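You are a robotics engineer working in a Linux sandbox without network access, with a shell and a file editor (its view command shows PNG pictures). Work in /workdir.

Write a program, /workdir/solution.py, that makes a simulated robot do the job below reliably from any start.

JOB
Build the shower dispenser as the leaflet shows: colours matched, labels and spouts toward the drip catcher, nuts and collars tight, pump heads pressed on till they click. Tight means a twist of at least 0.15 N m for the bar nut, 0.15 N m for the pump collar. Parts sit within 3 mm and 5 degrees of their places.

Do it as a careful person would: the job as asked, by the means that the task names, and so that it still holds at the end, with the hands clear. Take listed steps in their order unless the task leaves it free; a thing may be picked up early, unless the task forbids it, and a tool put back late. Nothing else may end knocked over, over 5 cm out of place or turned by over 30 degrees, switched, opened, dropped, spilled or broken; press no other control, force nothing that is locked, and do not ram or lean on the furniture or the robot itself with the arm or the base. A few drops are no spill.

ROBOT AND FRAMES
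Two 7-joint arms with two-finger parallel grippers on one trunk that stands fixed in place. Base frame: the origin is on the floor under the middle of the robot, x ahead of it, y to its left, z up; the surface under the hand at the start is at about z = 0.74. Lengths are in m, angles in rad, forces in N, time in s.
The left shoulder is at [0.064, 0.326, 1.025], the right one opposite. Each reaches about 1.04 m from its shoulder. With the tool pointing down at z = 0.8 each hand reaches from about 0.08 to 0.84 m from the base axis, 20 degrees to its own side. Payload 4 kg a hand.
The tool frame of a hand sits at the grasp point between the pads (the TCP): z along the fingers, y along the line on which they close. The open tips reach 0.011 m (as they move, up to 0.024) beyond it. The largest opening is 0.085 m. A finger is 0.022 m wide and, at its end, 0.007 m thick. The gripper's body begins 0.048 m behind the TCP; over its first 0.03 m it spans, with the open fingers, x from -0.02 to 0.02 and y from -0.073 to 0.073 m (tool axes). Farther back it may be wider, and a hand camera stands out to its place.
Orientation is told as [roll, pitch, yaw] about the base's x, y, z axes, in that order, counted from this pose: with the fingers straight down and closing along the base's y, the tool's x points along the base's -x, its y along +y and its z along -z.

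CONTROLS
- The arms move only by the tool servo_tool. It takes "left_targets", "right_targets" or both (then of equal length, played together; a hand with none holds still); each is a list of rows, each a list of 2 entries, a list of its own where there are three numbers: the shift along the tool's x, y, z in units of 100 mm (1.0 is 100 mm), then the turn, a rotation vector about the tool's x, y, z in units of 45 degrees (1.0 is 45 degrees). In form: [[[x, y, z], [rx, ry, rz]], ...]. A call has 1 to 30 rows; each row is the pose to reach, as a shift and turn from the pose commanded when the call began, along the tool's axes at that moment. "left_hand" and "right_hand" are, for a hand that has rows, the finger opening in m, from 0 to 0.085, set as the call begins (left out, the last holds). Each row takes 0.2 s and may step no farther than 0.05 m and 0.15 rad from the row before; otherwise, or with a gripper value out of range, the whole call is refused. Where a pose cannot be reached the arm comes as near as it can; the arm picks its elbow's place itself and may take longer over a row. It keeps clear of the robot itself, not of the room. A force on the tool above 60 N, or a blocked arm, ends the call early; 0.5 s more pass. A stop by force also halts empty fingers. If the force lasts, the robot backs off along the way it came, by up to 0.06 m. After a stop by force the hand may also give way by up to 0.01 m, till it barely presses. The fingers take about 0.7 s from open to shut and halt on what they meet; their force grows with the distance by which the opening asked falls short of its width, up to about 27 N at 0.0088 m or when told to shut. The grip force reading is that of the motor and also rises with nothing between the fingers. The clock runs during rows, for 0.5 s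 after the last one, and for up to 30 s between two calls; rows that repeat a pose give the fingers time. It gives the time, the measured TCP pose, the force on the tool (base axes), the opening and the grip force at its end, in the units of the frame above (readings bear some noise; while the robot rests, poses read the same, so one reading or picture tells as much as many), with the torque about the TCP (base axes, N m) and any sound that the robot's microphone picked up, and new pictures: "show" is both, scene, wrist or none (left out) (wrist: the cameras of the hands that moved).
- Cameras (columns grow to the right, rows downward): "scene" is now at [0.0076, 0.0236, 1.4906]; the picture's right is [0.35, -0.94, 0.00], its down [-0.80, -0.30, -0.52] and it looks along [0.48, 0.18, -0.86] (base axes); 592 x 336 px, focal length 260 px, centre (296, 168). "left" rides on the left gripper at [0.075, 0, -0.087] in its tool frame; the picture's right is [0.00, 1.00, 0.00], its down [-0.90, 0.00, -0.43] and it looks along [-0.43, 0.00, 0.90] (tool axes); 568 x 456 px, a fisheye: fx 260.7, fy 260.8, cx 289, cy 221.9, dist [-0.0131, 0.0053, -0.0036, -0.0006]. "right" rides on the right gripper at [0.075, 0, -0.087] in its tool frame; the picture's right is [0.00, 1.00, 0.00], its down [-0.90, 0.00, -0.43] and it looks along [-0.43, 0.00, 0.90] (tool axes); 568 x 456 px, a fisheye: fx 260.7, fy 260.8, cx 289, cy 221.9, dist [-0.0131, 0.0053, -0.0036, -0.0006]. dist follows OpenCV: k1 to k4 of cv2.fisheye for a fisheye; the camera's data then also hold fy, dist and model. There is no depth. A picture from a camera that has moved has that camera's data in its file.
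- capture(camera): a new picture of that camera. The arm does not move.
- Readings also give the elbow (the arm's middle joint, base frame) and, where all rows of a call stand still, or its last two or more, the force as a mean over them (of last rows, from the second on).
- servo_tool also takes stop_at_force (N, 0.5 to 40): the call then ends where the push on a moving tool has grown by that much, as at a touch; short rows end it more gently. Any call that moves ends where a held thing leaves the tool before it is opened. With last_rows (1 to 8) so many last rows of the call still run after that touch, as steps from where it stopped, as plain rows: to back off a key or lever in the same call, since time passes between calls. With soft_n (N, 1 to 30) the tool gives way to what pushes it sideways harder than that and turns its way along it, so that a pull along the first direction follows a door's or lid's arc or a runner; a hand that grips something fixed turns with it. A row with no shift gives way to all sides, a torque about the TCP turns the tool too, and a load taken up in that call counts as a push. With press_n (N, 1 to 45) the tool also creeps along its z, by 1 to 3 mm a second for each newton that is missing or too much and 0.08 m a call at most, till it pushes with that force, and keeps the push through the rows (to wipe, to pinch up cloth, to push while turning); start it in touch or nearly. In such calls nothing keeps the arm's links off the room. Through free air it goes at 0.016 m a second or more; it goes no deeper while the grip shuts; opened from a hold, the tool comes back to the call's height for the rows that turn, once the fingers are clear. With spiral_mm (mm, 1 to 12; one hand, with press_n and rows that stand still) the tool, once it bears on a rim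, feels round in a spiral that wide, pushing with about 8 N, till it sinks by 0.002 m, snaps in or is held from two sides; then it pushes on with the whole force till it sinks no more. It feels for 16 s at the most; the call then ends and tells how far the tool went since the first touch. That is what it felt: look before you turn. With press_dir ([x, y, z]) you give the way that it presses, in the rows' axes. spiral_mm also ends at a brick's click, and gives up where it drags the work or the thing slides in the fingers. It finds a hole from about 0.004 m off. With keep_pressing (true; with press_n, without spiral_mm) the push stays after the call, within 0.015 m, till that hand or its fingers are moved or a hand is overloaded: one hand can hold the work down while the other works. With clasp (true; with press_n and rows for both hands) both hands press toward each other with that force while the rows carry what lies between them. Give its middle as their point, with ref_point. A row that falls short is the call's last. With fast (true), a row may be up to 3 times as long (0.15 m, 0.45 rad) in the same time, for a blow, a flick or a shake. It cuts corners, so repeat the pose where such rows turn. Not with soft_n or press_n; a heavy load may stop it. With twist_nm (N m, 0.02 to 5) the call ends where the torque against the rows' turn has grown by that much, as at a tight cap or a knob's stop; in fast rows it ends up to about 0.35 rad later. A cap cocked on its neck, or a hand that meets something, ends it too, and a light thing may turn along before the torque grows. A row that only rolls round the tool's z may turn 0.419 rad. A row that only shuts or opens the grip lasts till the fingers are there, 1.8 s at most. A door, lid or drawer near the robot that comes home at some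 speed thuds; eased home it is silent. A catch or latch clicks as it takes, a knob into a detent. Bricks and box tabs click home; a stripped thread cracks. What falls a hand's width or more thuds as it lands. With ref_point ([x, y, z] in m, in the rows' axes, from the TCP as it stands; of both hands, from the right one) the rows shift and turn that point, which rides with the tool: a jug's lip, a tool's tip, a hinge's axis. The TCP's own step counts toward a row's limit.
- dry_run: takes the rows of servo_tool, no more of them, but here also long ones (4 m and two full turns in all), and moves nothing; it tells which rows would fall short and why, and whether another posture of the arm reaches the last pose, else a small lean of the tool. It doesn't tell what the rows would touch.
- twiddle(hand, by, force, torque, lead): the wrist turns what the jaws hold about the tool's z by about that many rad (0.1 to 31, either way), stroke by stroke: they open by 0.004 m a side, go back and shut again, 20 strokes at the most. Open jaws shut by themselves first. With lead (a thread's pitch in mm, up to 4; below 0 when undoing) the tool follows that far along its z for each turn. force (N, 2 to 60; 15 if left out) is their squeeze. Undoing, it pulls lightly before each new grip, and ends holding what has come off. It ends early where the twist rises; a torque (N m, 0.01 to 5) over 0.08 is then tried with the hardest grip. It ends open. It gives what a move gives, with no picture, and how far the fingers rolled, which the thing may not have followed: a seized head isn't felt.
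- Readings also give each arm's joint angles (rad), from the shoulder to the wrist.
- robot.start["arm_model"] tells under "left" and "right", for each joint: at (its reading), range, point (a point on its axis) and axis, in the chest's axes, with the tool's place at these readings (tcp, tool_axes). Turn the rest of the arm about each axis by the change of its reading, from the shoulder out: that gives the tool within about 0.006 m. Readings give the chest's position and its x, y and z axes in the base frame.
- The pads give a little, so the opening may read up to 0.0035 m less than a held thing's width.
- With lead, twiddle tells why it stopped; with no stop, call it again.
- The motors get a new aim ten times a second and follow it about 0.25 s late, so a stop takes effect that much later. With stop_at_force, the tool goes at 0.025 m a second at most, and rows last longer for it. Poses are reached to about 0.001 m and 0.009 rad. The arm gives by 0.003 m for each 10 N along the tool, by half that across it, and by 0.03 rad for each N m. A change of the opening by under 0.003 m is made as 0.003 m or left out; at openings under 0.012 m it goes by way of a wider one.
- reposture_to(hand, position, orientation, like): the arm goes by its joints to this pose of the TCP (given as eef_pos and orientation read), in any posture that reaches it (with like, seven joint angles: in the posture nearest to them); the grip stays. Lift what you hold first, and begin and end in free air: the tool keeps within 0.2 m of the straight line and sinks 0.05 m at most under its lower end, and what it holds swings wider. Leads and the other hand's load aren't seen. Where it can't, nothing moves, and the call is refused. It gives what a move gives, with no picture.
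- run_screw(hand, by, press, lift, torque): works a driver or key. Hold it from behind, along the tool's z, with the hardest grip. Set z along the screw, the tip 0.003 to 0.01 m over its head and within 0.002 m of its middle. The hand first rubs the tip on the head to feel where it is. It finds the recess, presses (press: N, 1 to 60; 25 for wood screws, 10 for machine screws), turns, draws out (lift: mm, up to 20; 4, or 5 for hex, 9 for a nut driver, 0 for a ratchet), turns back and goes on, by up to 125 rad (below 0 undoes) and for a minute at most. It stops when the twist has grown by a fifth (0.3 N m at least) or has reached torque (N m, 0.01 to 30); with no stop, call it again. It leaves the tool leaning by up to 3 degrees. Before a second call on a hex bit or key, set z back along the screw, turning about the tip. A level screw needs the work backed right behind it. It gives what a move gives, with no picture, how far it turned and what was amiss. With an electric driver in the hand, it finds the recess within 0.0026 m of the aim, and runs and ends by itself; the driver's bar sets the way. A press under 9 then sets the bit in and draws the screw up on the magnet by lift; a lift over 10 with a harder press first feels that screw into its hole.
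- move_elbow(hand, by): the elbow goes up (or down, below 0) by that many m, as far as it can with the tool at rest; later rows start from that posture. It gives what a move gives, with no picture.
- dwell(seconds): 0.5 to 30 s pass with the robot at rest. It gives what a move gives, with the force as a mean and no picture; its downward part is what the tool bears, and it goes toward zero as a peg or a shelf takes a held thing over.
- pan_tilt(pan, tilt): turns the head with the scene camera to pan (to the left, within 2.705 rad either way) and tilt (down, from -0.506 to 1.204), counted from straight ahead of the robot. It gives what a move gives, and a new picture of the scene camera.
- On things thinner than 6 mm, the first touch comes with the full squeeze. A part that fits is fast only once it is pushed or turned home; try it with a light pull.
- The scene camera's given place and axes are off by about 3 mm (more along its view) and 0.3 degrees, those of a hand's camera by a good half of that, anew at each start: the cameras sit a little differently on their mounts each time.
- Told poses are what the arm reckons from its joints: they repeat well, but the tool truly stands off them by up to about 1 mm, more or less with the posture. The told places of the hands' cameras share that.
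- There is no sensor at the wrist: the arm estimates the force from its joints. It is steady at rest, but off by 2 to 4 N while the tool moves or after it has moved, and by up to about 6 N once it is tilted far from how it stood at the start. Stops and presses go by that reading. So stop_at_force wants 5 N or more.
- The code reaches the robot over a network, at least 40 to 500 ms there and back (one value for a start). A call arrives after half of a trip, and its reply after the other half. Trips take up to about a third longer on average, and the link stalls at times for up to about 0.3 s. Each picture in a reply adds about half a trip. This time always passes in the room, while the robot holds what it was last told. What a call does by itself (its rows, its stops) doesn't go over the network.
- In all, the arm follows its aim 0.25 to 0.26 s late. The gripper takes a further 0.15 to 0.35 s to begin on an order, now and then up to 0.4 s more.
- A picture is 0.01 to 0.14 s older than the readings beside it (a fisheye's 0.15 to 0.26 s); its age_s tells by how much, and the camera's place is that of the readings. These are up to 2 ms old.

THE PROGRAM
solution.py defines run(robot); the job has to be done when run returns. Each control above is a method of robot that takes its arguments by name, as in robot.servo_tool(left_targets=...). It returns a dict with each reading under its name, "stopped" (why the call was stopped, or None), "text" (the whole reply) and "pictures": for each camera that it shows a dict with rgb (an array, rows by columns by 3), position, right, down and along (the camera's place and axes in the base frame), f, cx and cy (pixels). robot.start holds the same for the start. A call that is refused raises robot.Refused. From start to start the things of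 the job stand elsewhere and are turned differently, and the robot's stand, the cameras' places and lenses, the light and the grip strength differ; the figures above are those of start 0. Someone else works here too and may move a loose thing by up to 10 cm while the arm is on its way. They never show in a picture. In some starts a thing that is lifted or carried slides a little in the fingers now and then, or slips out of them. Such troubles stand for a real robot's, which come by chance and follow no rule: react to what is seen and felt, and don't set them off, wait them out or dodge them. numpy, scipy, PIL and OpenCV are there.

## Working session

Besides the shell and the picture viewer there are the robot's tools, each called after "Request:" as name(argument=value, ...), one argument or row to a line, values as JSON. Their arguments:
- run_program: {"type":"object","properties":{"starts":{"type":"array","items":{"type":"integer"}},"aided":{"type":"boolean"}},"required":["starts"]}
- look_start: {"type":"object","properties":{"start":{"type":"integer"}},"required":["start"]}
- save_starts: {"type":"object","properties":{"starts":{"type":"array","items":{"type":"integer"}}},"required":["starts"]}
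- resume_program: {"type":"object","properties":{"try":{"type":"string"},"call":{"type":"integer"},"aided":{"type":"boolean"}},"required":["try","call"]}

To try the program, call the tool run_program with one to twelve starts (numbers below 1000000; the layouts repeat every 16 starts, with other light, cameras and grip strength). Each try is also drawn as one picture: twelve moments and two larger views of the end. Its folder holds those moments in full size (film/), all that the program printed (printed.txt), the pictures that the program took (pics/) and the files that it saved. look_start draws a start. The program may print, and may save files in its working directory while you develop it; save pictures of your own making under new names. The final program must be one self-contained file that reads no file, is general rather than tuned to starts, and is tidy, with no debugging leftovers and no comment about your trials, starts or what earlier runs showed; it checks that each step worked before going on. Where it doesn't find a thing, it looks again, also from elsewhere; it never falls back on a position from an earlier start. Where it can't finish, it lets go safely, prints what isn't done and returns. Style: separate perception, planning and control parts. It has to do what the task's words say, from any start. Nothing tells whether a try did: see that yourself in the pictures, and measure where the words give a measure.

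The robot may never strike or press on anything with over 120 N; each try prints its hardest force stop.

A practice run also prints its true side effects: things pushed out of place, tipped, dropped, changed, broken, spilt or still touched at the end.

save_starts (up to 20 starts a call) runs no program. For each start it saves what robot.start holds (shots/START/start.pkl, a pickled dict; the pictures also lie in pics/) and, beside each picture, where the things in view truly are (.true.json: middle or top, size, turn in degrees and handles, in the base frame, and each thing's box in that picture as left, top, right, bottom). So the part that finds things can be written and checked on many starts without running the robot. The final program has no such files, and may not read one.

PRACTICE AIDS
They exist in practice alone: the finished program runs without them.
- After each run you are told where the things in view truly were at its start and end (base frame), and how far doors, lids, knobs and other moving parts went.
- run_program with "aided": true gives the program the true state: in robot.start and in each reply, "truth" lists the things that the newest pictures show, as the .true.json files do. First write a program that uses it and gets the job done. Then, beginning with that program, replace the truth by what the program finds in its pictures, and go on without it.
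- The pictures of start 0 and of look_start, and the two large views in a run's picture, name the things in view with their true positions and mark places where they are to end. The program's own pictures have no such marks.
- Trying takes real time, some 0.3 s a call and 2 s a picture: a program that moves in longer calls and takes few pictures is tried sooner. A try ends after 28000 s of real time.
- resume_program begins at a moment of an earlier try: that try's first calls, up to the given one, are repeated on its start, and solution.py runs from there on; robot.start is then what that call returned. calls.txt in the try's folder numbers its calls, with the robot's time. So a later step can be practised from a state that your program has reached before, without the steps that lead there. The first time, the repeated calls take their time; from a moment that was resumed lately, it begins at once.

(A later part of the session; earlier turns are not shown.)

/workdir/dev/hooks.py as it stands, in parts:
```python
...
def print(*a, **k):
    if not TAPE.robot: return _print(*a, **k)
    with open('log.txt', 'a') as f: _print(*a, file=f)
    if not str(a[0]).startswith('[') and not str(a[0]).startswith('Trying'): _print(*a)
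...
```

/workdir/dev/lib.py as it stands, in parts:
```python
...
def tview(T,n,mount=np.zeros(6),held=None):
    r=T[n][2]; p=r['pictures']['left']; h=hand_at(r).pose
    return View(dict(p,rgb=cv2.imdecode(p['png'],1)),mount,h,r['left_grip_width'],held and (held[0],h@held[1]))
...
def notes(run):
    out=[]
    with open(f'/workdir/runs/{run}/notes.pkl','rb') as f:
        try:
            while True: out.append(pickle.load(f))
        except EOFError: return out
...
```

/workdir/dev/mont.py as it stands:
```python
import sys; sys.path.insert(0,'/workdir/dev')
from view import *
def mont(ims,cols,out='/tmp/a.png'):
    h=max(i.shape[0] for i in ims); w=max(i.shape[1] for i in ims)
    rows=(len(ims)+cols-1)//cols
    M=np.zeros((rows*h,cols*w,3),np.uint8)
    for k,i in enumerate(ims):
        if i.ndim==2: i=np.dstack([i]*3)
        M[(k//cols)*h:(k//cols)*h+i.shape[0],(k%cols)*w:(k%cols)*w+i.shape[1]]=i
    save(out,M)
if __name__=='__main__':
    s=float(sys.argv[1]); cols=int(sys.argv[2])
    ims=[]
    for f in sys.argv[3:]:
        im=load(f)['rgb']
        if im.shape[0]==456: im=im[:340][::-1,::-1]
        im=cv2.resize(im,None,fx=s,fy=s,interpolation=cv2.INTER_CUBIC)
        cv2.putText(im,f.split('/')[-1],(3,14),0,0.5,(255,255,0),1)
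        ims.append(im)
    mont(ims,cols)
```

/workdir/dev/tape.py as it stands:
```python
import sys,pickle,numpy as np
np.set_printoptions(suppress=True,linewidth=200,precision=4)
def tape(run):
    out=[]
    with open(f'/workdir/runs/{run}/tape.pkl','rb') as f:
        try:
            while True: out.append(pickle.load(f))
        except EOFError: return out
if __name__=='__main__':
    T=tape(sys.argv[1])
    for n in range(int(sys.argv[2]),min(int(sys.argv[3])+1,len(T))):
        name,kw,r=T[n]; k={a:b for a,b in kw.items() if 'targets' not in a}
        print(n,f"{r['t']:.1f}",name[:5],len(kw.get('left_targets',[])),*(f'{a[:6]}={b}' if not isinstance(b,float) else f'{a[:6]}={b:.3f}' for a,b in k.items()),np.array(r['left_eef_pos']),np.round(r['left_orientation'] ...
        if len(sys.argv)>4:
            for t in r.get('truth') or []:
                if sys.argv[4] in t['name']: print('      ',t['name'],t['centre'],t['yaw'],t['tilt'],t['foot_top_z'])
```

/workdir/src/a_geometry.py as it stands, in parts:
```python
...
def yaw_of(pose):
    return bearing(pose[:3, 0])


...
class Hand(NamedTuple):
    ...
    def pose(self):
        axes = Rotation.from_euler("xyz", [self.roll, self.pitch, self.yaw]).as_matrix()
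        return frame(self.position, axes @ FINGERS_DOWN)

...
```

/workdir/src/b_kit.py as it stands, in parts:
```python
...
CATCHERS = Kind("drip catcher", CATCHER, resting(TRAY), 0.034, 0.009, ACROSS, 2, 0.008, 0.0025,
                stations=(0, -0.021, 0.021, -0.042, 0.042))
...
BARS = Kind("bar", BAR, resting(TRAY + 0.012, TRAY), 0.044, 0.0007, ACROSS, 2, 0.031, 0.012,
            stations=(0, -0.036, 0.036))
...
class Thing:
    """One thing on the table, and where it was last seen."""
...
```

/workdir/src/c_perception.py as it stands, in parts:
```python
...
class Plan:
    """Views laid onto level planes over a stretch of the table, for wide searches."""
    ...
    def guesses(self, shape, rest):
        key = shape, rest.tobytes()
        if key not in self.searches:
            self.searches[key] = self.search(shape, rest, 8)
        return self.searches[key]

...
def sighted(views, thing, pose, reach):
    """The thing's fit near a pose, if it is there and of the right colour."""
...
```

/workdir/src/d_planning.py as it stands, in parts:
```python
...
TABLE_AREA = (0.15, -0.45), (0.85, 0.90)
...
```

```bash
cd /workdir && cat /tmp/s.txt | head -200; ls runs | tail -20; cat dev/lib.py dev/hooks.py dev/build
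```

```text
== 024_start52
  [141 557s] STEP nut 0.122 cpu 63
    [165 919s] screwed (52.900999999999996, True) [0.4866 0.0918 0.8864]
  [268 1164s] STEP collar -0.072 cpu 109
    [272 1183s] not sighted collar 0.09 0.90
    Trying again: the collar isn't where it was.
  [300 1332s] STEP collar 0.0 cpu 126
    [304 1346s] not sighted collar 0.03 1.00
    [307 1352s] not sighted collar 0.09 0.85
    [307 1352s] found collar [0.3173 0.0012 0.745 ] 0 0 0.94
  [425 1760s] STEP pump head 0.072 cpu 160
    [456 1823s] END cpu 166
== 024_start53
  [63 204s] STEP green flask 0.0 cpu 50
    [76 239s] in hand 0.42 seen 0.62 foot [-0.2 -1.3 -0.5] [ 0.3 0.1 -0. ]
    Trying again: the flask doesn't go onto its seat.
  [80 259s] STEP green flask 0.0 cpu 52
    [85 271s] in hand 0.44 seen 0.63 foot [-0. -0.6 -0.3] [ 0.1 0.1 -0. ]
    Trying again: the flask doesn't go onto its seat.
  [114 353s] STEP blue flask 0.072 cpu 55
    [127 389s] in hand 0.63 seen 0.72 foot [-0.3 -0.7 7.1] [ 0. -0.2 0. ]
  [147 436s] STEP nut -0.122 cpu 63
    [155 460s] ~ servo_tool None stopped in row 4 (left hand): the held thing left the tool; the commanded pose is now the measure
    Trying again: the nut slipped out of the fingers.
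  [292 1144s] STEP pump core 0.072 cpu 113
    [303 1166s] in hand 0.45 seen 0.17 foot [-0.1 -0.8 -0.2] [-0. 0. -0.]
  [427 1713s] STEP pump head 0.0 cpu 155
    [434 1732s] not sighted pump head 0.40 0.68
    Trying again: the pump head isn't where it was.
  [434 1732s] STEP pump head 0.0 cpu 156
    [436 1736s] not sighted pump head 0.42 0.60
    [439 1742s] found pump head [ 0.5308 -0.0844 0.7451] -66 2 0.71
  [470 1805s] STEP pump head 0.072 cpu 165
    [504 1872s] END cpu 173
== 024_start54
  [386 1720s] STEP pump head 0.0 cpu 151
    [393 1740s] not sighted pump head 0.37 0.63
    Trying again: the pump head isn't where it was.
  [393 1740s] STEP pump head 0.0 cpu 152
    [407 1778s] in hand 0.66 seen 0.51 foot [ 2.6 -1.1 0.3] [ 1. 5.8 -2.4]
    [410 1784s] ~ servo_tool thud None
    [414 1793s] measured None
    [416 1799s] measured None
    [420 1810s] measured None
    Trying again: the pump head doesn't sit right.
  [420 1810s] STEP pump head 0.0 cpu 158
    [424 1820s] not sighted pump head 0.34 0.60
    [427 1827s] not sighted pump head 0.04 0.61
    [427 1827s] found pump head None
    [437 1858s] found pump head None
    [446 1902s] found pump head None
    [454 1936s] found pump head None
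    Trying again: the pump head isn't to be seen.
  [454 1936s] STEP pump head 0.0 cpu 206
    [464 1970s] found pump head None
    [473 2003s] found pump head None
    [481 2031s] found pump head None
    Trying again: the pump head isn't to be seen.
  [481 2031s] STEP pump head 0.0 cpu 236
    [491 2067s] found pump head None
    [500 2099s] found pump head None
    [508 2127s] found pump head None
    Trying again: the pump head isn't to be seen.
  [508 2127s] STEP pump head 0.0 cpu 264
    [518 2162s] found pump head None
    [527 2194s] found pump head None
    [535 2224s] found pump head None
    Trying again: the pump head isn't to be seen.
  [535 2224s] STEP pump head 0.0 cpu 291
    [545 2256s] found pump head None
    [554 2288s] found pump head None
    [562 2314s] found pump head None
    Trying again: the pump head isn't to be seen.
  [562 2314s] STEP pump head 0.0 cpu 315
    [572 2347s] found pump head None
    [581 2376s] found pump head None
    [589 2405s] found pump head None
    Trying again: the pump head isn't to be seen.
  [589 2405s] STEP pump head 0.0 cpu 341
    [599 2442s] found pump head None
    [608 2472s] found pump head None
    [616 2501s] found pump head None
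    Trying again: the pump head isn't to be seen.
  [616 2501s] STEP pump head 0.0 cpu 367
    [626 2535s] found pump head None
    [635 2565s] found pump head None
    [643 2591s] found pump head None
    Stopped: the pump head isn't to be seen. Not done: pump head, pump head.
    [644 2596s] END cpu 387
== 024_start55
  [216 949s] STEP pump core -0.072 cpu 83
    [224 974s] in hand 0.48 seen 0.56 foot [-0.4 1. -0.1] [-0. -0. -0.]
  [417 1695s] STEP pump head 0.072 cpu 156
    [448 1764s] END cpu 163
== 024_start56
  [422 1679s] STEP pump head 0.072 cpu 154
    [457 1749s] END cpu 159
== 024_start57
  [65 221s] STEP green flask 0.0 cpu 49
    [78 255s] in hand 0.67 seen 0.68 foot [-0. 0.7 4. ] [-0.2 0. -0. ]
  [101 308s] STEP bar 0 cpu 53
    [111 333s] in hand 0.79 seen 0.64 foot [0.1 0.4 2.3] [ 0. -0.3 -0.1]
  [384 1570s] STEP pump head 0.0 cpu 143
    [400 1607s] in hand 0.33 seen 0.60 foot [-0.3 -0.5 -0.3] [ 0.1 0.1 -0.8]
    [407 1621s] measured None
    [411 1628s] measured None
    [415 1638s] sits False [-0.6 -1.4 7.8] [ 0. 0. -6.6]
    Trying again: the pump head doesn't sit right.
  [447 1696s] STEP pump head 0.072 cpu 159
    [481 1762s] END cpu 164
== 024_start58
  [25 90s] STEP drip catcher 0 cpu 42
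    Trying again: the fingers missed the drip catcher.
  [34 143s] STEP drip catcher 0 cpu 44
    Trying again: the fingers missed the drip catcher.
  [43 167s] STEP drip catcher 0 cpu 46
    [45 172s] not sighted drip catcher 0.37 1.00
    [48 179s] not sighted drip catcher 0.14 0.75
    [48 179s] found drip catcher [0.4144 0.5202 0.7445] 90 0 0.94
    [49 182s] grasp cost 3.4 blind False slack 0.012
  [128 391s] STEP bar 0 cpu 58
    [129 394s] not sighted bar 0.37 0.91
    [132 401s] not sighted bar 0.32 0.92
    [132 401s] found bar [0.3818 0.5197 0.7449] 90 0 0.87
    [143 431s] in hand 0.63 seen 0.54 foot [ 0.5 -1.1 -3. ] [ 0. -1.1 0.4]
  [199 902s] STEP orange ring -0.072 cpu 77
    [204 919s] not sighted ring 0.14 0.83
    Trying again: the ring isn't where it was.
  [204 919s] STEP orange ring -0.072 cpu 79
    [206 923s] not sighted ring 0.04 1.00
    [209 930s] not sighted ring 0.00 0.82
    [209 930s] found ring orange [ 0.3515 -0.0521 0.7445] 0 0 0.97
  [259 1057s] STEP pump core -0.072 cpu 100
    [267 1082s] in hand 0.73 seen 0.50 foot [-0.1 -1.4 -4. ] [ 0.2 -1.5 -0. ]
  [370 1522s] STEP collar 0.072 cpu 145
    [382 1554s] ~ servo_tool thud stopped in row 6 (left hand): the held thing left the tool; the commanded pose is now the measur
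    Trying again: the collar slipped out of the fingers.
  [382 1554s] STEP collar 0.072 cpu 149
    [383 1557s] not sighted collar 0.23 1.00
    [386 1563s] not sighted collar 0.16 0.86
    [386 1563s] found collar [0.421 0.1052 0.741 ] 0 0 0.71
    Trying again: the collar doesn't go onto its seat.
  [404 1620s] STEP collar 0.072 cpu 155
    [410 1629s] in hand 0.46 seen 0.88 foot [-0.1 -0.5 -0. ] [ 0. -0. -0.]
    Trying again: the collar doesn't go onto its seat.
  [415 1656s] STEP collar 0.072 cpu 158
    [432 1703s] in hand 0.52 seen 0.90 foot [-0.2 -0.5 3.6] [0. 6.8 0. ]
    Trying again: the collar doesn't go onto its seat.
  [437 1715s] STEP collar 0.072 cpu 164
    [440 1720s] in hand 0.49 seen 0.88 foot [-0. -0.4 -0.4] [0. 0. 0.]
    Trying again: the collar doesn't go onto its seat.
  [445 1746s] STEP collar 0.072 cpu 166
    [462 1791s] in hand 0.52 seen 0.88 foot [ 0.4 -0.3 2.6] [0. 6.9 0. ]
    Trying again: the collar doesn't go onto its seat.
  [467 1803s] STEP collar 0.072 cpu 171
    [473 1814s] in hand 0.51 seen 0.85 foot [ 1.8 -0.5 -3.3] [-0. -1.6 -0. ]
    Trying again: the collar doesn't go onto its seat.
  [478 1840s] STEP collar 0.072 cpu 174
    [495 1885s] in hand 0.52 seen 0.89 foot [ 0.1 -0.6 3.1] [ 0. 7.1 -0. ]
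    Trying again: the collar doesn't go onto its seat.
  [501 1912s] STEP collar 0.072 cpu 178
    [504 1918s] in hand 0.46 seen 0.87 foot [ 0. -0.6 -0.3] [0. 0. 0.]
    Trying again: the collar doesn't go onto its seat.
  [509 1929s] STEP collar 0.072 cpu 180
    [527 1976s] in hand 0.50 seen 0.91 foot [-0.3 -0.2 4.3] [0. 0.2 0. ]
    Stopped: the collar doesn't go onto its seat. Not done: collar, pump head, pump head, pump head.
    [538 2022s] END cpu 184
== 024_start59
  [231 984s] STEP pump core 0.0 cpu 97
    [241 1010s] in hand 0.47 seen 0.40 foot [ 0.1 -1.1 0.1] [ 0.1 -0. 0. ]
  [344 1543s] STEP pump head -0.072 cpu 135
    [357 1576s] in hand 0.80 seen 0.58 foot [ 2.9 0.1 -1.2] [-1.2 -0.5 3. ]
  [403 1674s] STEP pump head 0.072 cpu 150
    [433 1743s] END cpu 156
== 024_start60
  [64 209s] STEP green flask 0.0 cpu 48
    [74 237s] ~ servo_tool None stopped in row 22 (left hand): the held thing left the tool; the commanded pose is now the measure
    Trying again: the flask slipped out of the fingers.
  [74 237s] STEP green flask 0.0 cpu 50
    [77 242s] not sighted flask 0.17 0.89
    [80 247s] not sighted flask 0.16 0.74
    [80 247s] found flask green None
    [90 272s] found flask green None
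    [99 293s] found flask green None
    [107 313s] found flask green None
    Trying again: the flask isn't to be seen.
  [107 313s] STEP green flask 0.0 cpu 58
    [117 338s] found flask green None
    [126 360s] found flask green None
    [134 380s] found flask green None
    Trying again: the flask isn't to be seen.
  [134 380s] STEP green flask 0.0 cpu 68
    [144 405s] found flask green None
    [153 428s] found flask green None
    [161 446s] found flask green None
    Trying again: the flask isn't to be seen.
  [161 446s] STEP green flask 0.0 cpu 78
    [171 471s] found flask green None
    [180 492s] found flask green None
    [188 512s] found flask green None
022_start37
022_start38
022_start39
022_start40
023_start48
023_start49
023_start50
023_start51
024_start52
024_start53
024_start54
024_start55
024_start56
024_start57
024_start58
024_start59
024_start60
024_start61
024_start62
024_start66
import sys,pickle,time,glob; sys.path.insert(0,'/workdir/dev')
for _f in sorted(glob.glob('/workdir/src/[a-f]_*.py')): exec(compile(open(_f).read(),_f,'exec'))
np.set_printoptions(suppress=True,linewidth=200,precision=4)
import mont as _m
def data(s,mount=np.zeros(6)):
    d=pickle.load(open(glob.glob(f'/workdir/runs/*_start{s}/data.pkl')[0],'rb')); V={}
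    for l in d['log']: V.setdefault(l['tag'],[]).append(View(l['pic'],mount,frame(l['p'],l['axes']),l['w']))
    return V,d['truth']
def draw(view,shape,pose,half=None,scale=4,in_hand=False,text='',gamma=0.7):
    t=Trace(view,shape,pose,in_hand); c=t.pixels.mean(0) if len(t.pixels) else view.project(pose[:3,3])
    half=half or int(np.abs(t.pixels-c).max()+12); 
    M=np.array([[scale,0,-(c[0]-half)*scale],[0,scale,-(c[1]-half)*scale]],float)
    im=cv2.warpAffine((np.clip(view.rgb/255,0,1)**gamma*255).astype(np.uint8),M,(int(2*half*scale),)*2,flags=cv2.INTER_CUBIC)
    for p,w in zip(t.pixels,t.weights/t.edges[:,SHARE]*.002): cv2.circle(im,tuple(((M[:,:2]@p+M[:,2])*16).astype(int)),16,(255,0,0) if w>.9 else (255,255,0) if w>.35 else (255,0,255),-1,cv2.LINE_AA,4)
    cv2.putText(im,text,(3,14),0,0.5,(255,255,255),3); cv2.putText(im,text,(3,14),0,0.5,(0,0,0),1); return im
def truth_pose(t):
    n=t['name']; y=np.radians(t['yaw']); c=np.array(t['centre'])
    if 'stand' in n: return upright(at_height(c+0.027*heading(y+np.pi/2),TABLE),y)
    if 'head' in n: return upright(at_height(c+0.0195*heading(y+np.pi/2),TRAY),y)
    return upright(at_height(c,t['foot_top_z'][0]),y)
def caldata(s):
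    V,T=data(s); st=[truth_pose(t) for t in T if 'stand' in t['name']][0]
    m,p=calibrate(V['cal'],st)
    for vs in V.values():
        for v in vs: v.remount(m)
    return V,T,m,p,st
from tape import tape
def hand_at(r):
    a,b,c=r['left_orientation']; return Hand(np.array(r['left_eef_pos']),c,b,a)
def tview(T,n,mount=np.zeros(6),held=None):
    r=T[n][2]; p=r['pictures']['left']; h=hand_at(r).pose
    return View(dict(p,rgb=cv2.imdecode(p['png'],1)),mount,h,r['left_grip_width'],held and (held[0],h@held[1]))
def mm(v): return np.round(np.asarray(v)*1000,1)
def notes(run):
    out=[]
    with open(f'/workdir/runs/{run}/notes.pkl','rb') as f:
        try:
            while True: out.append(pickle.load(f))
        except EOFError: return out
KINDS={k.name:k for k in (CATCHERS,FLASKS,BARS,NUTS,RINGS,CORES,COLLARS,HEADS)}


# ---------------- development harness (not part of the final program) ----------------
import os, pickle, time, traceback, glob as _glob
np.set_printoptions(suppress=True, linewidth=220, precision=4)
class Tape:
    def __init__(self, robot, old=None, upto=None):
        self.robot, self.log, self.n = robot, [], 0
        self.Refused = robot.Refused if robot else RuntimeError
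        self.old, self.upto, self.truth = [], upto, {}
        if old:
            with open(old + '/tape.pkl', 'rb') as f:
                try:
                    while True: self.old.append(pickle.load(f))
                except EOFError: pass
        self.out = open('tape.pkl', 'wb') if robot else None
        self.start = self.back(0) if old else robot.start
        self.keep('start', {}, self.start)
    def back(self, n):
        r = dict(self.old[n][2]); r['pictures'] = {k: dict(p, rgb=cv2.imdecode(p['png'], 1)) for k, p in (r.get('pictures') or {}).items() if 'png' in p}
        return r
    def keep(self, name, kw, r):
        self.reply = r
        slim = dict(r, pictures={k: {'png': p['png'] if 'png' in p else cv2.imencode('.png', p['rgb'])[1], **{a: b for a, b in p.items() if a != 'rgb'}} for k, p in (r.get('pictures') or {}).items()})
        if self.out: pickle.dump((name, kw, slim), self.out); self.out.flush()
        if r.get('truth') is not None: self.truth = r['truth']
    def __getattr__(self, name):
        def call(**kw):
            self.n += 1
            if self.old and self.n <= (self.upto or 10**9):
                if self.n >= len(self.old): raise SystemExit('tape ends')
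                if self.old[self.n][0] != name or sorted(self.old[self.n][1]) != sorted(kw) or (name == 'servo_tool' and 'left_targets' in kw and np.abs(np.subtract(kw['left_targets'][-1], self.old[self.n][1]['left_targets'][-1])).max() > .1):
                    print('  !! tape differs at', self.n, name, sorted(kw), self.old[self.n][0], sorted(self.old[self.n][1]))
                    if not self.robot: raise SystemExit
                r = self.back(self.n)
            else:
                r = getattr(self.robot, name)(**kw)
            self.keep(name, kw, r)
            if r.get('heard') or (r['stopped'] and 'changed by as much' not in r['stopped']): say('   ~', name, r.get('heard'), r['stopped'])
            if 'spiral_mm' in kw: say('   ~spiral', r.get('the left tool went since the first touch'))
            return r
        return call
_print = print
def print(*a, **k):
    if not TAPE.robot: return _print(*a, **k)
    with open('log.txt', 'a') as f: _print(*a, file=f)
    if not str(a[0]).startswith('[') and not str(a[0]).startswith('Trying'): _print(*a)
def say(*a): print(f"[{TAPE.n} {TAPE.reply['t']:.0f}s]", *a)
def note(tag, **k):
    if TAPE.robot:
        with open('notes.pkl', 'ab') as f: pickle.dump((tag, TAPE.n, k), f)
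def mm(v): return np.round(np.asarray(v) * 1000, 1)
def dpose(a, b):
    d = inverse(a) @ b; return f"{mm(d[:3,3])} {np.round(np.degrees(turn_of(d[:3,:3])),1)}"
def spy(owner, name, after):
    inner = getattr(owner, name) if not isinstance(owner, dict) else owner[name]
    def outer(*a, **k):
        r = inner(*a, **k); after(r, *a, **k); return r
    owner.__setitem__(name, outer) if isinstance(owner, dict) else setattr(owner, name, outer)
def before(owner, name, first):
    inner = getattr(owner, name)
    def outer(*a, **k):
        first(*a, **k); return inner(*a, **k)
    setattr(owner, name, outer)
LAST = {}
spy(globals(), 'fit', lambda r, views, shape, pose, leeway, in_hand=False: LAST.update(fit=r, start=pose, views=views, shape=shape))
spy(globals(), 'grip_seen', lambda r, view, kind, pose: say(f'   in hand {r.score:.2f} seen {r.seen:.2f} foot', mm(view.hand_pose[:3,:3].T @ (r.pose[:3,3] - pose[:3,3])), np.round(np.degrees(view.hand_pose[:3,:3].T @ turn_of(r.pose[:3,:3] @ pose[:3,:3].T)), 1)))
spy(globals(), 'settled', lambda r, views, thing, pose: len(views) == 2 and say(f"   at {r[:3,3]} yaw {np.degrees(yaw_of(r)):.0f} tilt {np.degrees(tilt_of(r)):.0f} free z {pose[2,3]:.4f} score {LAST['fit'].score:.2f}"))
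spy(globals(), 'discover', lambda r, plan, t, o: (r is None or TAPE.n > 30) and say('   found', t.kind.name, t.colour or '', r and f'{r.pose[:3,3]} {np.degrees(yaw_of(r.pose)):.0f} {np.degrees(tilt_of(r.pose)):.0f} {r.score:.2f}'))
spy(globals(), 'sighted', lambda r, views, t, pose, reach: r is None and (reach != 0.003 or pose is t.pose) and say('   not sighted', t.kind.name, f"{LAST['fit'].score:.2f} {LAST['fit'].seen:.2f}"))
spy(globals(), 'seated', lambda r, views, kind, pose: say('   measured', r and f"{dpose(pose, r.pose)} score {r.score:.2f} seen {r.seen:.2f}"))
spy(Scout, 'calibrate', lambda r, b: say('mount', mm(b.mount), 'stand', b.stand.position, np.degrees(yaw_of(b.stand.pose)).round(1)))
before(Builder, 'install', lambda b, step: say('STEP', step, step.seat[0], f'cpu {time.process_time():.0f}'))
before(Scout, 'close_in', lambda s, t, g, v: (g.blind or g.cost > 3 or g.opening < t.kind.span + .01) and say(f'   grasp cost {g.cost:.1f} blind {g.blind} slack {g.opening - t.kind.span:.3f}'))
spy(Builder, 'pick', lambda r, b, t, step: say(f'   picked w {b.arm.width:.4f} yaw-mid {b.arm.hand.yaw - b.scene.reach.middle_yaw(b.arm.hand.position):.2f} pitch {b.arm.hand.pitch:.2f} dev', mm(b.arm.hand.position - b.arm.commanded.position)))
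spy(Scout, 'true_start', lambda r, b, step, views: say(f"   seat {r[:3,3]} guide {mm((inverse(b.scene.start(step)) @ r)[:2,3])} score {LAST['fit'].score:.2f} stand yaw {np.degrees(yaw_of(b.stand.pose)):.1f}"))
spy(Carrier, 'insert', lambda r, b, goal: say(f'   inserted dev', mm(b.arm.hand.position - goal.position), 'F', b.arm.force, f'pitch {b.arm.hand.pitch:.2f}'))
spy(Scene, 'sits', lambda r, s, part, step, *a: say('   sits', r, dpose(s.seat(step), part.pose)))
spy(Arm, 'screw', lambda r, a, *x: say('   screwed', r, a.hand.position))
spy(Arm, 'press_till_click', lambda r, a, g, d: say('   pressed', mm(a.hand.position - g.position), 'F', a.force))
before(Scout, 'check_grip', lambda b, view: note('grip', kind=b.carrier.load.thing.kind.name, in_tool=b.carrier.load.in_tool, mount=b.mount))
_run = run
def run(robot, old=None, upto=None):
    global TAPE
    cv2.setNumThreads(1)
    if robot and RESUME: old, upto = RESUME
    TAPE = Tape(robot, old, upto)
    try: _run(TAPE)
    except Exception: print(traceback.format_exc())
    say('END', f'cpu {time.process_time():.0f}')
before_seated = seated
def seated(views, kind, pose):
    note('seated', kind=kind.name, pose=pose); return before_seated(views, kind, pose)
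#!/bin/bash
# dev/build            -> with harness;  dev/build final -> clean;  dev/build RUN CALL -> harness, resuming
cd /workdir
if [ "$1" = final ]; then cat src/[a-f]_*.py > solution.py; exit; fi
R=None; [ -n "$1" ] && R="('/workdir/runs/$1', $2)"
{ cat src/[a-f]_*.py dev/hooks.py; echo "RESUME = $R"; [ -f dev/extra.py ] && cat dev/extra.py; } > solution.py
python3 -c "import solution" 
```

```bash
cd /workdir && cat dev/show.py dev/tape.py dev/replay.py; ls runs/024_start58 runs/024_start58/film; sed -n 1,40p runs/024_start58/log.txt; python3 dev/tape.py 024_start58 25 50 catcher
```

```text
# dev/py dev/show.py RUN scale cols [crop x0,y0,x1,y1] calls...
import sys,cv2,numpy as np,mont
from tape import tape
run,s,cols,*rest=sys.argv[1:]; crop=(0,0,568,380)
if ',' in rest[0]: crop=tuple(map(int,rest.pop(0).split(',')))
T=tape(run); ims=[]
for n in rest:
    if ':' in n: run,n=n.split(':'); T=tape(run)
    n=int(n)
    while not T[n][2]['pictures']: n+=1
    im=cv2.imdecode(T[n][2]['pictures']['left']['png'],1)[crop[1]:crop[3],crop[0]:crop[2]]
    im=cv2.resize(((im/255)**.75*255).astype(np.uint8),None,fx=float(s),fy=float(s),interpolation=cv2.INTER_CUBIC); cv2.putText(im,str(n),(3,14),0,0.5,(255,255,0),1); ims.append(im)
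mont.mont(ims,int(cols))
import sys,pickle,numpy as np
np.set_printoptions(suppress=True,linewidth=200,precision=4)
def tape(run):
    out=[]
    with open(f'/workdir/runs/{run}/tape.pkl','rb') as f:
        try:
            while True: out.append(pickle.load(f))
        except EOFError: return out
if __name__=='__main__':
    T=tape(sys.argv[1])
    for n in range(int(sys.argv[2]),min(int(sys.argv[3])+1,len(T))):
        name,kw,r=T[n]; k={a:b for a,b in kw.items() if 'targets' not in a}
        print(n,f"{r['t']:.1f}",name[:5],len(kw.get('left_targets',[])),*(f'{a[:6]}={b}' if not isinstance(b,float) else f'{a[:6]}={b:.3f}' for a,b in k.items()),np.array(r['left_eef_pos']),np.round(r['left_orientation'][1:],2),'w',r['left_grip_width'],'F',np.array(r['left_ft_force']),r.get('heard') or '',(r['stopped'] or '')[:70].replace('(left hand)','').replace('stopped in ',''))
        if len(sys.argv)>4:
            for t in r.get('truth') or []:
                if sys.argv[4] in t['name']: print('      ',t['name'],t['centre'],t['yaw'],t['tilt'],t['foot_top_z'])
from lib import *
exec(open('/workdir/dev/hooks.py').read()); RESUME=None
if __name__=='__main__': run(None,'/workdir/runs/'+sys.argv[1])
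runs/024_start58:
calls.txt
film
film.png
log.txt
notes.pkl
pics
printed.txt
solution.py
tape.pkl

runs/024_start58/film:
00_0s.png
01_47s.png
02_128s.png
03_179s.png
04_258s.png
05_355s.png
06_636s.png
07_957s.png
08_1181s.png
09_1398s.png
10_1745s.png
11_2022s.png
[25 90s] mount [ 0.3  1.4  2.1 -0.6  0.5  3.4] stand [0.4594 0.2437 0.74  ] -19.5
[25 90s] STEP drip catcher 0 cpu 42
[30 135s]    at [0.3794 0.5148 0.7556] yaw 90 tilt 0 free z 0.7556 score 0.69
Trying again: the fingers missed the drip catcher.
[34 143s] STEP drip catcher 0 cpu 44
[39 159s]    at [0.3793 0.5216 0.7541] yaw 90 tilt 0 free z 0.7541 score 0.70
Trying again: the fingers missed the drip catcher.
[43 167s] STEP drip catcher 0 cpu 46
[45 172s]    not sighted drip catcher 0.37 1.00
[48 179s]    not sighted drip catcher 0.14 0.75
[48 179s]    found drip catcher  [0.4144 0.5202 0.7445] 90 0 0.94
[49 182s]    grasp cost 3.4 blind False slack 0.012
[52 194s]    at [0.4145 0.5204 0.744 ] yaw 90 tilt 0 free z 0.7439 score 0.95
[55 199s]    picked w 0.0340 yaw-mid 0.99 pitch 0.00 dev [-0.3  0.5 -0.4]
[60 215s]    seat [0.4381 0.1831 0.752 ] guide [0. 0.] score 0.79 stand yaw -20.1
[63 219s]    inserted dev [0.3 0.6 0. ] F [-2.4  1.3  3.8] pitch -0.00
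[66 226s]    measured [ 0.   1.5 -0.3] [2.1 0.3 0.1] score 0.97 seen 0.96
[66 226s]    sits True [ 0.2  1.  -0.3] [ 2.1  0.3 -0.4]
[66 226s] STEP orange flask -0.072 cpu 51
[74 250s]    at [0.5048 0.4356 0.744 ] yaw -90 tilt 0 free z 0.7447 score 0.78
[77 258s]    picked w 0.0500 yaw-mid -1.81 pitch 0.00 dev [-0.3 -0.2  0.4]
[82 272s]    in hand 0.77 seen 0.63 foot [-0.4 -0.3 -0.4] [-0.  -0.  -0.1]
[82 272s]    seat [0.3912 0.267  0.752 ] guide [ 0.1 -0.2] score 0.98 stand yaw -19.4
[85 277s]    inserted dev [-0.4  0.1  0.4] F [-2.1  0.3  4. ] pitch -0.00
[88 283s]    measured [ 0.1 -0.1  0.9] [ 0.   0.  -0.1] score 0.80 seen 0.89
[88 283s]    sits True [ 0.2 -0.6  0.9] [0.  0.  0.1]
[88 283s] STEP green flask 0.0 cpu 53
[94 303s]    at [0.5049 0.6053 0.744 ] yaw -91 tilt 0 free z 0.7449 score 0.76
[97 311s]    picked w 0.0500 yaw-mid -2.13 pitch 0.00 dev [-0.  -0.1 -0.3]
[102 326s]    in hand 0.69 seen 0.62 foot [-0.6 -0.7 -0.4] [ 0. -0. -0.]
[102 326s]    seat [0.459  0.2432 0.752 ] guide [-0.1 -0. ] score 0.98 stand yaw -19.4
[105 332s]    inserted dev [ 0.  -0.2  0.6] F [-1.  -0.2  0.6] pitch 0.00
[108 338s]    measured [ 1.  -0.2  0.9] [0.  0.  0.1] score 0.75 seen 0.89
[108 338s]    sits True [ 0.8 -0.4  0.9] [0.  0.  0.2]
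[108 338s] STEP blue flask 0.072 cpu 55
[114 358s]    at [0.5049 0.5205 0.744 ] yaw -90 tilt 0 free z 0.7442 score 0.79
[117 366s]    picked w 0.0500 yaw-mid -1.98 pitch 0.00 dev [-0.2 -0.5  0.1]
[122 379s]    in hand 0.73 seen 0.62 foot [-0.2 -0.5  0.1] [ 0.1 -0.2 -0. ]
[122 379s]    seat [0.5268 0.2195 0.752 ] guide [-0.3  0.1] score 0.98 stand yaw -19.6
[125 385s]    inserted dev [ 0.4 -0.5 -0.2] F [-0.4  1.1  3.2] pitch 0.00
25 89.5 servo 14 show=wrist [0.4602 0.2403 0.8096] [0.   0.44] w 0.0852 F [-1.2 -0.4 -1.8]  
       drip catcher [0.415, 0.52, 0.753] -90.0 0 [0.744, 0.762]
26 118.7 servo 3 [0.46   0.2404 0.9115] [0.   0.44] w 0.0852 F [-0.1  0.3 -2.2]  
       drip catcher [0.415, 0.52, 0.753] -90.0 0 [0.744, 0.762]
27 124.7 servo 26 show=wrist left_h=0.046 [0.3134 0.4804 0.912 ] [ 0.   -2.61] w 0.0464 F [-1.  -2.4 -0.6]  
       drip catcher [0.415, 0.52, 0.753] -90.0 0 [0.744, 0.762]
28 128.2 servo 8 left_h=0.046 [0.3797 0.5185 0.9112] [-0.   -1.57] w 0.0464 F [ 0.  -1.2 -3.7]  
       drip catcher [0.415, 0.52, 0.753] -90.0 0 [0.744, 0.762]
29 134.0 servo 25 stop_a=6.000 [0.3794 0.5183 0.8118] [-0.   -1.57] w 0.0464 F [ 0.   0.1 -1.4]  
       drip catcher [0.415, 0.52, 0.753] -90.0 0 [0.744, 0.762]
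30 135.3 servo 3 show=wrist [0.3794 0.5183 0.812 ] [-0.   -1.57] w 0.0464 F [-0.1  0.1 -1.4]  
       drip catcher [0.415, 0.52, 0.753] -90.0 0 [0.744, 0.762]
31 136.6 servo 1 [0.3795 0.5152 0.8122] [-0.   -1.57] w 0.0464 F [ 0.3  0.2 -2.6]  
       drip catcher [0.415, 0.52, 0.753] -90.0 0 [0.744, 0.762]
32 138.6 servo 6 stop_a=6.000 [0.3793 0.5148 0.7879] [-0.   -1.57] w 0.0464 F [-0.6 -0.8 -1.7]  
       drip catcher [0.415, 0.52, 0.753] -90.0 0 [0.744, 0.762]
33 140.9 servo 5 left_h=0.000 [0.3794 0.5149 0.788 ] [-0.   -1.57] w 0.0 F [-0.5 -0.8 -1.7]  
       drip catcher [0.415, 0.52, 0.753] -90.0 0 [0.744, 0.762]
34 143.3 servo 5 left_h=0.046 [0.3795 0.5149 0.788 ] [-0.   -1.57] w 0.0464 F [-0.6 -0.8 -1.7]  
       drip catcher [0.415, 0.52, 0.753] -90.0 0 [0.744, 0.762]
35 145.3 servo 4 [0.3794 0.5142 0.9126] [-0.   -1.57] w 0.0464 F [-1.  -1.1 -2.6]  
       drip catcher [0.415, 0.52, 0.753] -90.0 0 [0.744, 0.762]
36 148.0 servo 10 show=wrist left_h=0.046 [0.3149 0.4773 0.9116] [ 0.   -2.62] w 0.0464 F [-0.6  0.8 -1.5]  
       drip catcher [0.415, 0.52, 0.753] -90.0 0 [0.744, 0.762]
37 151.6 servo 8 left_h=0.046 [0.3792 0.52   0.9117] [-0.   -1.57] w 0.0464 F [ 0.5  1.2 -2.3]  
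       drip catcher [0.415, 0.52, 0.753] -90.0 0 [0.744, 0.762]
38 157.6 servo 26 stop_a=6.000 [0.3792 0.5199 0.8085] [-0.   -1.57] w 0.0464 F [-0.2 -0.6 -0.4]  
       drip catcher [0.415, 0.52, 0.753] -90.0 0 [0.744, 0.762]
39 159.0 servo 3 show=wrist [0.3792 0.5199 0.8087] [-0.   -1.57] w 0.0464 F [-0.2 -0.6 -0.4]  
       drip catcher [0.415, 0.52, 0.753] -90.0 0 [0.744, 0.762]
40 160.2 servo 1 [0.3798 0.5217 0.8087] [-0.   -1.57] w 0.0464 F [ 0.  -1.2  0. ]  
       drip catcher [0.415, 0.52, 0.753] -90.0 0 [0.744, 0.762]
41 162.2 servo 6 stop_a=6.000 [0.3796 0.5221 0.7863] [-0.   -1.57] w 0.0464 F [-0.8  0.9 -1. ]  
       drip catcher [0.415, 0.52, 0.753] -90.0 0 [0.744, 0.762]
42 164.8 servo 5 left_h=0.000 [0.3797 0.5221 0.7864] [-0.   -1.57] w 0.0 F [-1.2 -1.3 -2.2]  
       drip catcher [0.415, 0.52, 0.753] -90.0 0 [0.744, 0.762]
43 167.1 servo 5 left_h=0.046 [0.3798 0.5222 0.7864] [-0.   -1.57] w 0.0464 F [-1.3 -1.3 -2.4]  
       drip catcher [0.415, 0.52, 0.753] -90.0 0 [0.744, 0.762]
44 169.1 servo 4 [0.3791 0.5216 0.9115] [ 0.   -1.57] w 0.0464 F [ 0.8  0.4 -3.6]  
       drip catcher [0.415, 0.52, 0.753] -90.0 0 [0.744, 0.762]
45 171.9 servo 10 show=wrist left_h=0.046 [0.3151 0.4827 0.9116] [ 0.  -2.6] w 0.0464 F [-1.6 -0.7 -1.7]  
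       drip catcher [0.415, 0.52, 0.753] -90.0 0 [0.744, 0.762]
46 174.4 servo 5 show=wrist [0.3446 0.435  0.9902] [ 0.   -2.79] w 0.0464 F [-1.5 -2.1 -2. ]  
       drip catcher [0.415, 0.52, 0.753] -90.0 0 [0.744, 0.762]
47 176.6 servo 5 show=wrist [0.375  0.5196 0.9897] [-0.  -2.6] w 0.0464 F [-0.4 -0.6 -4.2]  
       drip catcher [0.415, 0.52, 0.753] -90.0 0 [0.744, 0.762]
48 178.7 servo 5 show=wrist [0.287  0.532  0.9899] [ 0.   -2.42] w 0.0464 F [ 0.2  1.3 -3.6]  
       drip catcher [0.415, 0.52, 0.753] -90.0 0 [0.744, 0.762]
49 182.0 servo 5 show=wrist left_h=0.046 [0.3486 0.4845 0.9118] [ 0.   -2.65] w 0.0464 F [ 0.1 -1.4 -1.3]  
       drip catcher [0.415, 0.52, 0.753] -90.0 0 [0.744, 0.762]
50 185.5 servo 8 left_h=0.046 [0.4148 0.5625 0.9113] [-0.   -1.57] w 0.0464 F [ 1.2 -3.4 -1.4]  
       drip catcher [0.415, 0.52, 0.753] -90.0 0 [0.744, 0.762]
```

```bash
cd /workdir && python3 dev/tape.py 024_start58 0 0 bar; python3 dev/tape.py 024_start58 25 25 bar;  python3 dev/tape.py 024_start58 128 143 bar; dev/py dev/show.py 024_start58 1 3 5 6 27 30 45 129
```

```text
0 0.0 start 0 [0.4767 0.2601 1.0788] [0. 0.] w 0.0852 F [0. 0. 0.]  
       locking bar [0.34, 0.52, 0.76] -90.0 0 [0.756, 0.764]
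       bar nut [0.327, -0.198, 0.75] -90.0 0 [0.744, 0.757]
       bar nut [0.392, -0.198, 0.75] -90.0 0 [0.744, 0.757]
25 89.5 servo 14 show=wrist [0.4602 0.2403 0.8096] [0.   0.44] w 0.0852 F [-1.2 -0.4 -1.8]  
       locking bar [0.34, 0.52, 0.76] -90.0 0 [0.756, 0.764]
       bar nut [0.327, -0.198, 0.75] -90.0 0 [0.744, 0.757]
       bar nut [0.392, -0.198, 0.75] -90.0 0 [0.744, 0.757]
128 390.8 servo 4 show=wrist [0.4564 0.2445 0.9094] [0.  2.8] w 0.058 F [ 0.5 -0.1 -3.3]  
       locking bar [0.382, 0.52, 0.755] -90.0 18 [0.744, 0.765]
       bar nut [0.327, -0.198, 0.75] -90.0 0 [0.744, 0.757]
       bar nut [0.392, -0.198, 0.75] -90.0 0 [0.744, 0.757]
129 394.1 servo 10 show=wrist left_h=0.056 [0.2764 0.4775 0.9098] [ 0.   -2.54] w 0.058 F [ 0.  -0.8 -2.6]  
       locking bar [0.382, 0.52, 0.755] -90.0 18 [0.744, 0.765]
       bar nut [0.327, -0.198, 0.75] -90.0 0 [0.744, 0.757]
       bar nut [0.392, -0.198, 0.75] -90.0 0 [0.744, 0.757]
130 396.4 servo 5 show=wrist [0.3086 0.4335 0.9903] [ 0.   -2.75] w 0.058 F [-0.4  0.3 -1.6]  
       locking bar [0.382, 0.52, 0.755] -90.0 18 [0.744, 0.765]
       bar nut [0.327, -0.198, 0.75] -90.0 0 [0.744, 0.757]
       bar nut [0.392, -0.198, 0.75] -90.0 0 [0.744, 0.757]
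131 398.6 servo 5 show=wrist [0.3351 0.5176 0.9893] [-0.   -2.54] w 0.058 F [-1.7  0.7 -1.2]  
       locking bar [0.382, 0.52, 0.755] -90.0 18 [0.744, 0.765]
       bar nut [0.327, -0.198, 0.75] -90.0 0 [0.744, 0.757]
       bar nut [0.392, -0.198, 0.75] -90.0 0 [0.744, 0.757]
132 400.6 servo 5 show=wrist [0.2478 0.5238 0.9903] [-0.   -2.34] w 0.058 F [ 0.4 -1.2 -3.3]  
       locking bar [0.382, 0.52, 0.755] -90.0 18 [0.744, 0.765]
       bar nut [0.327, -0.198, 0.75] -90.0 0 [0.744, 0.757]
       bar nut [0.392, -0.198, 0.75] -90.0 0 [0.744, 0.757]
133 404.6 servo 5 show=wrist left_h=0.056 [0.3167 0.4811 0.9095] [ 0.   -2.61] w 0.058 F [-1.6  0.6 -1. ]  
       locking bar [0.382, 0.52, 0.755] -90.0 18 [0.744, 0.765]
       bar nut [0.327, -0.198, 0.75] -90.0 0 [0.744, 0.757]
       bar nut [0.392, -0.198, 0.75] -90.0 0 [0.744, 0.757]
134 407.8 servo 8 left_h=0.056 [0.3816 0.5215 0.9091] [ 0.   -1.57] w 0.058 F [-0.5  1.3 -1.5]  
       locking bar [0.382, 0.52, 0.755] -90.0 18 [0.744, 0.765]
       bar nut [0.327, -0.198, 0.75] -90.0 0 [0.744, 0.757]
       bar nut [0.392, -0.198, 0.75] -90.0 0 [0.744, 0.757]
135 412.6 servo 20 stop_a=6.000 [0.3822 0.5212 0.8297] [ 0.   -1.57] w 0.058 F [-0.8  0.6 -1. ]  
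       locking bar [0.382, 0.52, 0.755] -90.0 18 [0.744, 0.765]
       bar nut [0.327, -0.198, 0.75] -90.0 0 [0.744, 0.757]
       bar nut [0.392, -0.198, 0.75] -90.0 0 [0.744, 0.757]
136 415.6 servo 11 stop_a=6.000 [0.3819 0.5214 0.786 ] [ 0.   -1.57] w 0.058 F [ 0.3  1.6 -0.9]  
       locking bar [0.382, 0.52, 0.755] -90.0 18 [0.744, 0.765]
       bar nut [0.327, -0.198, 0.75] -90.0 0 [0.744, 0.757]
       bar nut [0.392, -0.198, 0.75] -90.0 0 [0.744, 0.757]
137 416.9 servo 3 show=wrist [0.382  0.5216 0.7864] [ 0.   -1.57] w 0.058 F [ 0.2  1.6 -0.9]  
       locking bar [0.382, 0.52, 0.755] -90.0 18 [0.744, 0.765]
       bar nut [0.327, -0.198, 0.75] -90.0 0 [0.744, 0.757]
       bar nut [0.392, -0.198, 0.75] -90.0 0 [0.744, 0.757]
138 418.2 servo 1 [0.3813 0.52   0.7865] [ 0.   -1.57] w 0.058 F [-1.8  0.7 -1.1]  
       locking bar [0.382, 0.52, 0.755] -90.0 18 [0.744, 0.765]
       bar nut [0.327, -0.198, 0.75] -90.0 0 [0.744, 0.757]
       bar nut [0.392, -0.198, 0.75] -90.0 0 [0.744, 0.757]
139 419.9 servo 5 stop_a=6.000 [0.3808 0.5202 0.7662] [ 0.   -1.57] w 0.058 F [-2.2 -1.4 -3. ]  
       locking bar [0.382, 0.52, 0.755] -90.0 18 [0.744, 0.765]
       bar nut [0.327, -0.198, 0.75] -90.0 0 [0.744, 0.757]
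       bar nut [0.392, -0.198, 0.75] -90.0 0 [0.744, 0.757]
140 422.3 servo 5 left_h=0.000 [0.3814 0.5205 0.7665] [ 0.   -1.57] w 0.044 F [-1.  -1.4 -1.5]  
       locking bar [0.382, 0.52, 0.755] -90.0 18 [0.744, 0.765]
       bar nut [0.327, -0.198, 0.75] -90.0 0 [0.744, 0.757]
       bar nut [0.392, -0.198, 0.75] -90.0 0 [0.744, 0.757]
141 424.3 servo 4 [0.3815 0.5202 0.9151] [ 0.   -1.57] w 0.044 F [-2.2 -3.  -4. ]  
       locking bar [0.382, 0.52, 0.903] -90.0 18 [0.893, 0.914]
       bar nut [0.327, -0.198, 0.75] -90.0 0 [0.744, 0.757]
       bar nut [0.392, -0.198, 0.75] -90.0 0 [0.744, 0.757]
142 428.5 servo 17 show=wrist [0.3686 0.2113 0.9121] [0.  2.8] w 0.044 F [ 2.1 -0.6 -1.6]  
       locking bar [0.368, 0.211, 0.9] 160.0 18 [0.889, 0.911]
       bar nut [0.327, -0.198, 0.75] -90.0 0 [0.744, 0.757]
       bar nut [0.392, -0.198, 0.75] -90.0 0 [0.744, 0.757]
143 430.6 servo 5 show=wrist [0.4592 0.2436 0.9271] [0.  2.8] w 0.044 F [ 0.6 -1.7 -3.1]  
       locking bar [0.459, 0.243, 0.915] 160.0 18 [0.904, 0.926]
       bar nut [0.327, -0.198, 0.75] -90.0 0 [0.744, 0.757]
       bar nut [0.392, -0.198, 0.75] -90.0 0 [0.744, 0.757]
```

View /tmp/a.png

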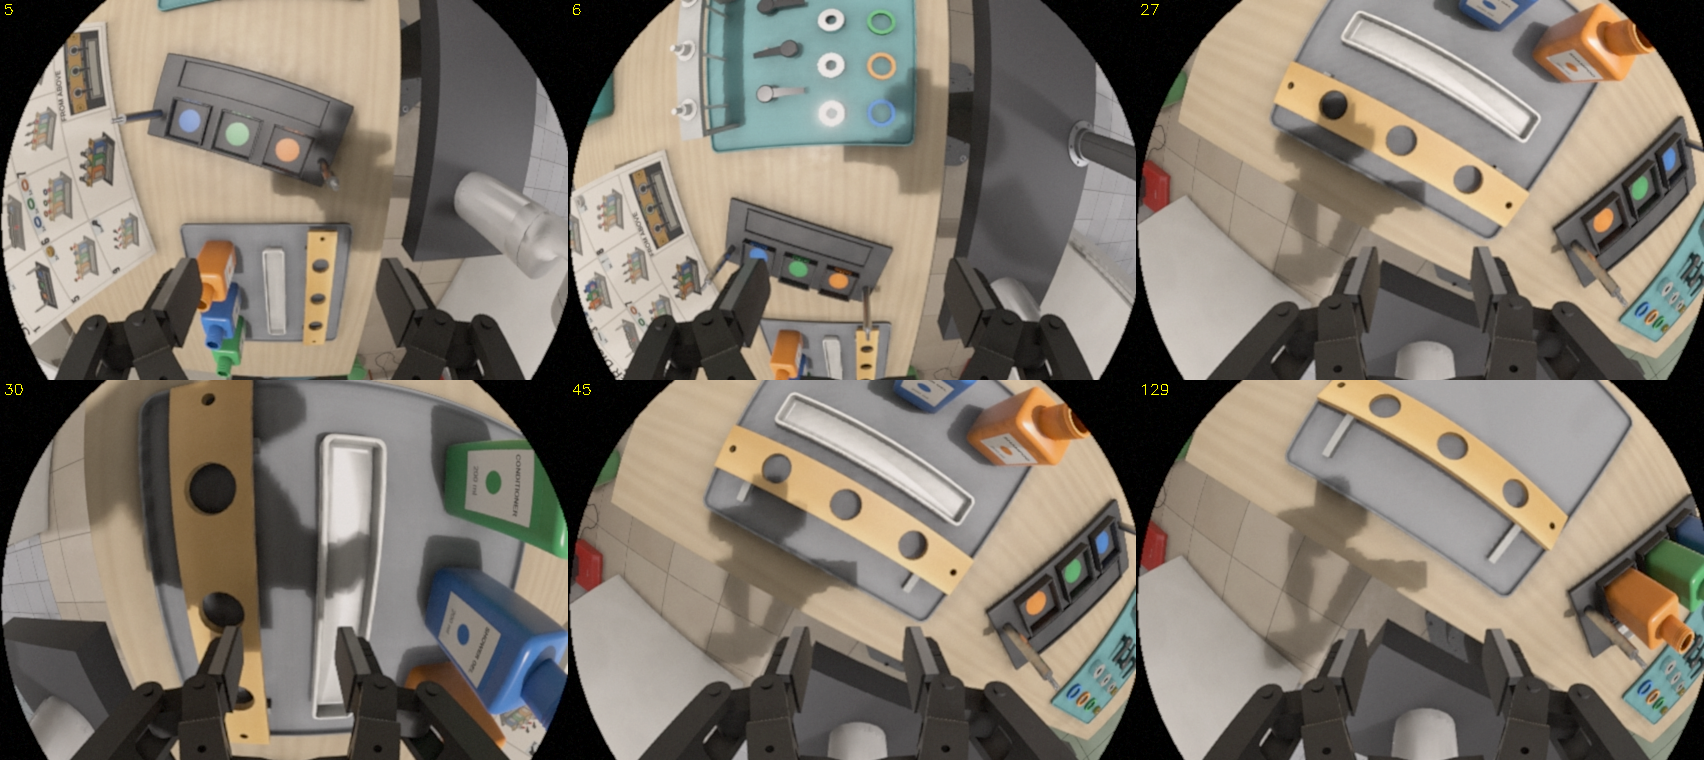

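```bash
cd /workdir && cat > /tmp/t30.py <<'EOF'
from lib import *
run=sys.argv[1]
T=tape(run); mount=notes(run)[0][2]['mount']
ns=[n for n in range(1,30) if T[n][2]['pictures'] and abs(T[n][2]['left_eef_pos'][2]-1.02)<0.003]
print(ns)
views=[tview(T,n,mount) for n in ns]
plan=Plan(views,*TABLE_AREA)
for kind in (BARS,CATCHERS):
  th=Thing(kind)
  for rest in kind.rests:
    for g in plan.guesses(th.shape,rest):
        f=sighted(views,th,g,0.003)
        print(kind.name,g[:3,3],np.degrees(yaw_of(g)).round(),f and (f.pose[:3,3],round(f.score,2),round(f.seen,2)))
EOF
dev/py /tmp/t30.py 024_start58
```

```text
[3, 4, 5, 6, 7, 8, 9, 10, 11, 12]
bar [0.339  0.5205 0.756 ] 89.0 (array([0.339 , 0.5201, 0.7555]), np.float64(0.94), np.float64(0.92))
bar [0.339  0.4485 0.756 ] 89.0 (array([0.3388, 0.448 , 0.7561]), np.float64(0.59), np.float64(0.92))
bar [0.339  0.5925 0.756 ] 89.0 (array([0.3392, 0.5921, 0.7561]), np.float64(0.58), np.float64(0.91))
bar [0.339 0.51  0.756] 89.0 (array([0.3391, 0.5083, 0.7578]), np.float64(0.58), np.float64(0.92))
bar [0.339 0.531 0.756] 89.0 (array([0.3391, 0.5283, 0.7572]), np.float64(0.61), np.float64(0.92))
bar [0.339 0.492 0.756] 89.0 (array([0.3388, 0.4921, 0.7562]), np.float64(0.54), np.float64(0.92))
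bar [0.339  0.5475 0.756 ] 89.0 (array([0.3391, 0.548 , 0.7565]), np.float64(0.54), np.float64(0.92))
bar [0.339  0.4725 0.756 ] 89.0 (array([0.3388, 0.4716, 0.7562]), np.float64(0.52), np.float64(0.92))
bar [0.3375 0.519  0.744 ] 89.0 (array([0.339 , 0.5201, 0.7553]), np.float64(0.94), np.float64(0.92))
bar [0.339 0.528 0.744] 89.0 (array([0.339 , 0.5201, 0.7553]), np.float64(0.93), np.float64(0.92))
bar [0.4335 0.18   0.744 ] 160.0 (array([0.4337, 0.18  , 0.7429]), np.float64(0.57), np.float64(0.93))
bar [0.45  0.174 0.744] 160.0 (array([0.4525, 0.1733, 0.7425]), np.float64(0.53), np.float64(0.94))
bar [ 0.258  -0.1005  0.744 ] 89.0 (array([ 0.2616, -0.1016,  0.7584]), np.float64(0.5), np.float64(0.74))
bar [ 0.5535 -0.099   0.744 ] 89.0 (array([ 0.5537, -0.0996,  0.7416]), np.float64(0.59), np.float64(0.92))
bar [0.339 0.51  0.744] 89.0 (array([0.3392, 0.5168, 0.7591]), np.float64(0.7), np.float64(0.93))
bar [0.4215 0.1845 0.744 ] 160.0 (array([0.4229, 0.1838, 0.7426]), np.float64(0.53), np.float64(0.93))
drip catcher [0.414  0.5205 0.744 ] 90.0 (array([0.4141, 0.5196, 0.745 ]), np.float64(0.79), np.float64(0.84))
drip catcher [ 0.2175 -0.2715  0.744 ] 90.0 (array([ 0.2203, -0.2693,  0.7499]), np.float64(0.57), np.float64(0.87))
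drip catcher [0.414 0.531 0.744] 90.0 (array([0.413 , 0.527 , 0.7519]), np.float64(0.77), np.float64(0.75))
drip catcher [0.414 0.51  0.744] 90.0 (array([0.4141, 0.5086, 0.745 ]), np.float64(0.67), np.float64(0.85))
drip catcher [ 0.2175 -0.2985  0.744 ] 90.0 (array([ 0.2201, -0.299 ,  0.7496]), np.float64(0.6), np.float64(0.79))
drip catcher [0.378 0.489 0.744] 90.0 (array([0.3784, 0.488 , 0.7464]), np.float64(0.78), np.float64(1.0))
drip catcher [0.3795 0.5205 0.744 ] 90.0 (array([0.3782, 0.5191, 0.7585]), np.float64(0.8), np.float64(1.0))
drip catcher [ 0.2175 -0.2865  0.744 ] 90.0 (array([ 0.2201, -0.2866,  0.7497]), np.float64(0.54), np.float64(0.87))
```

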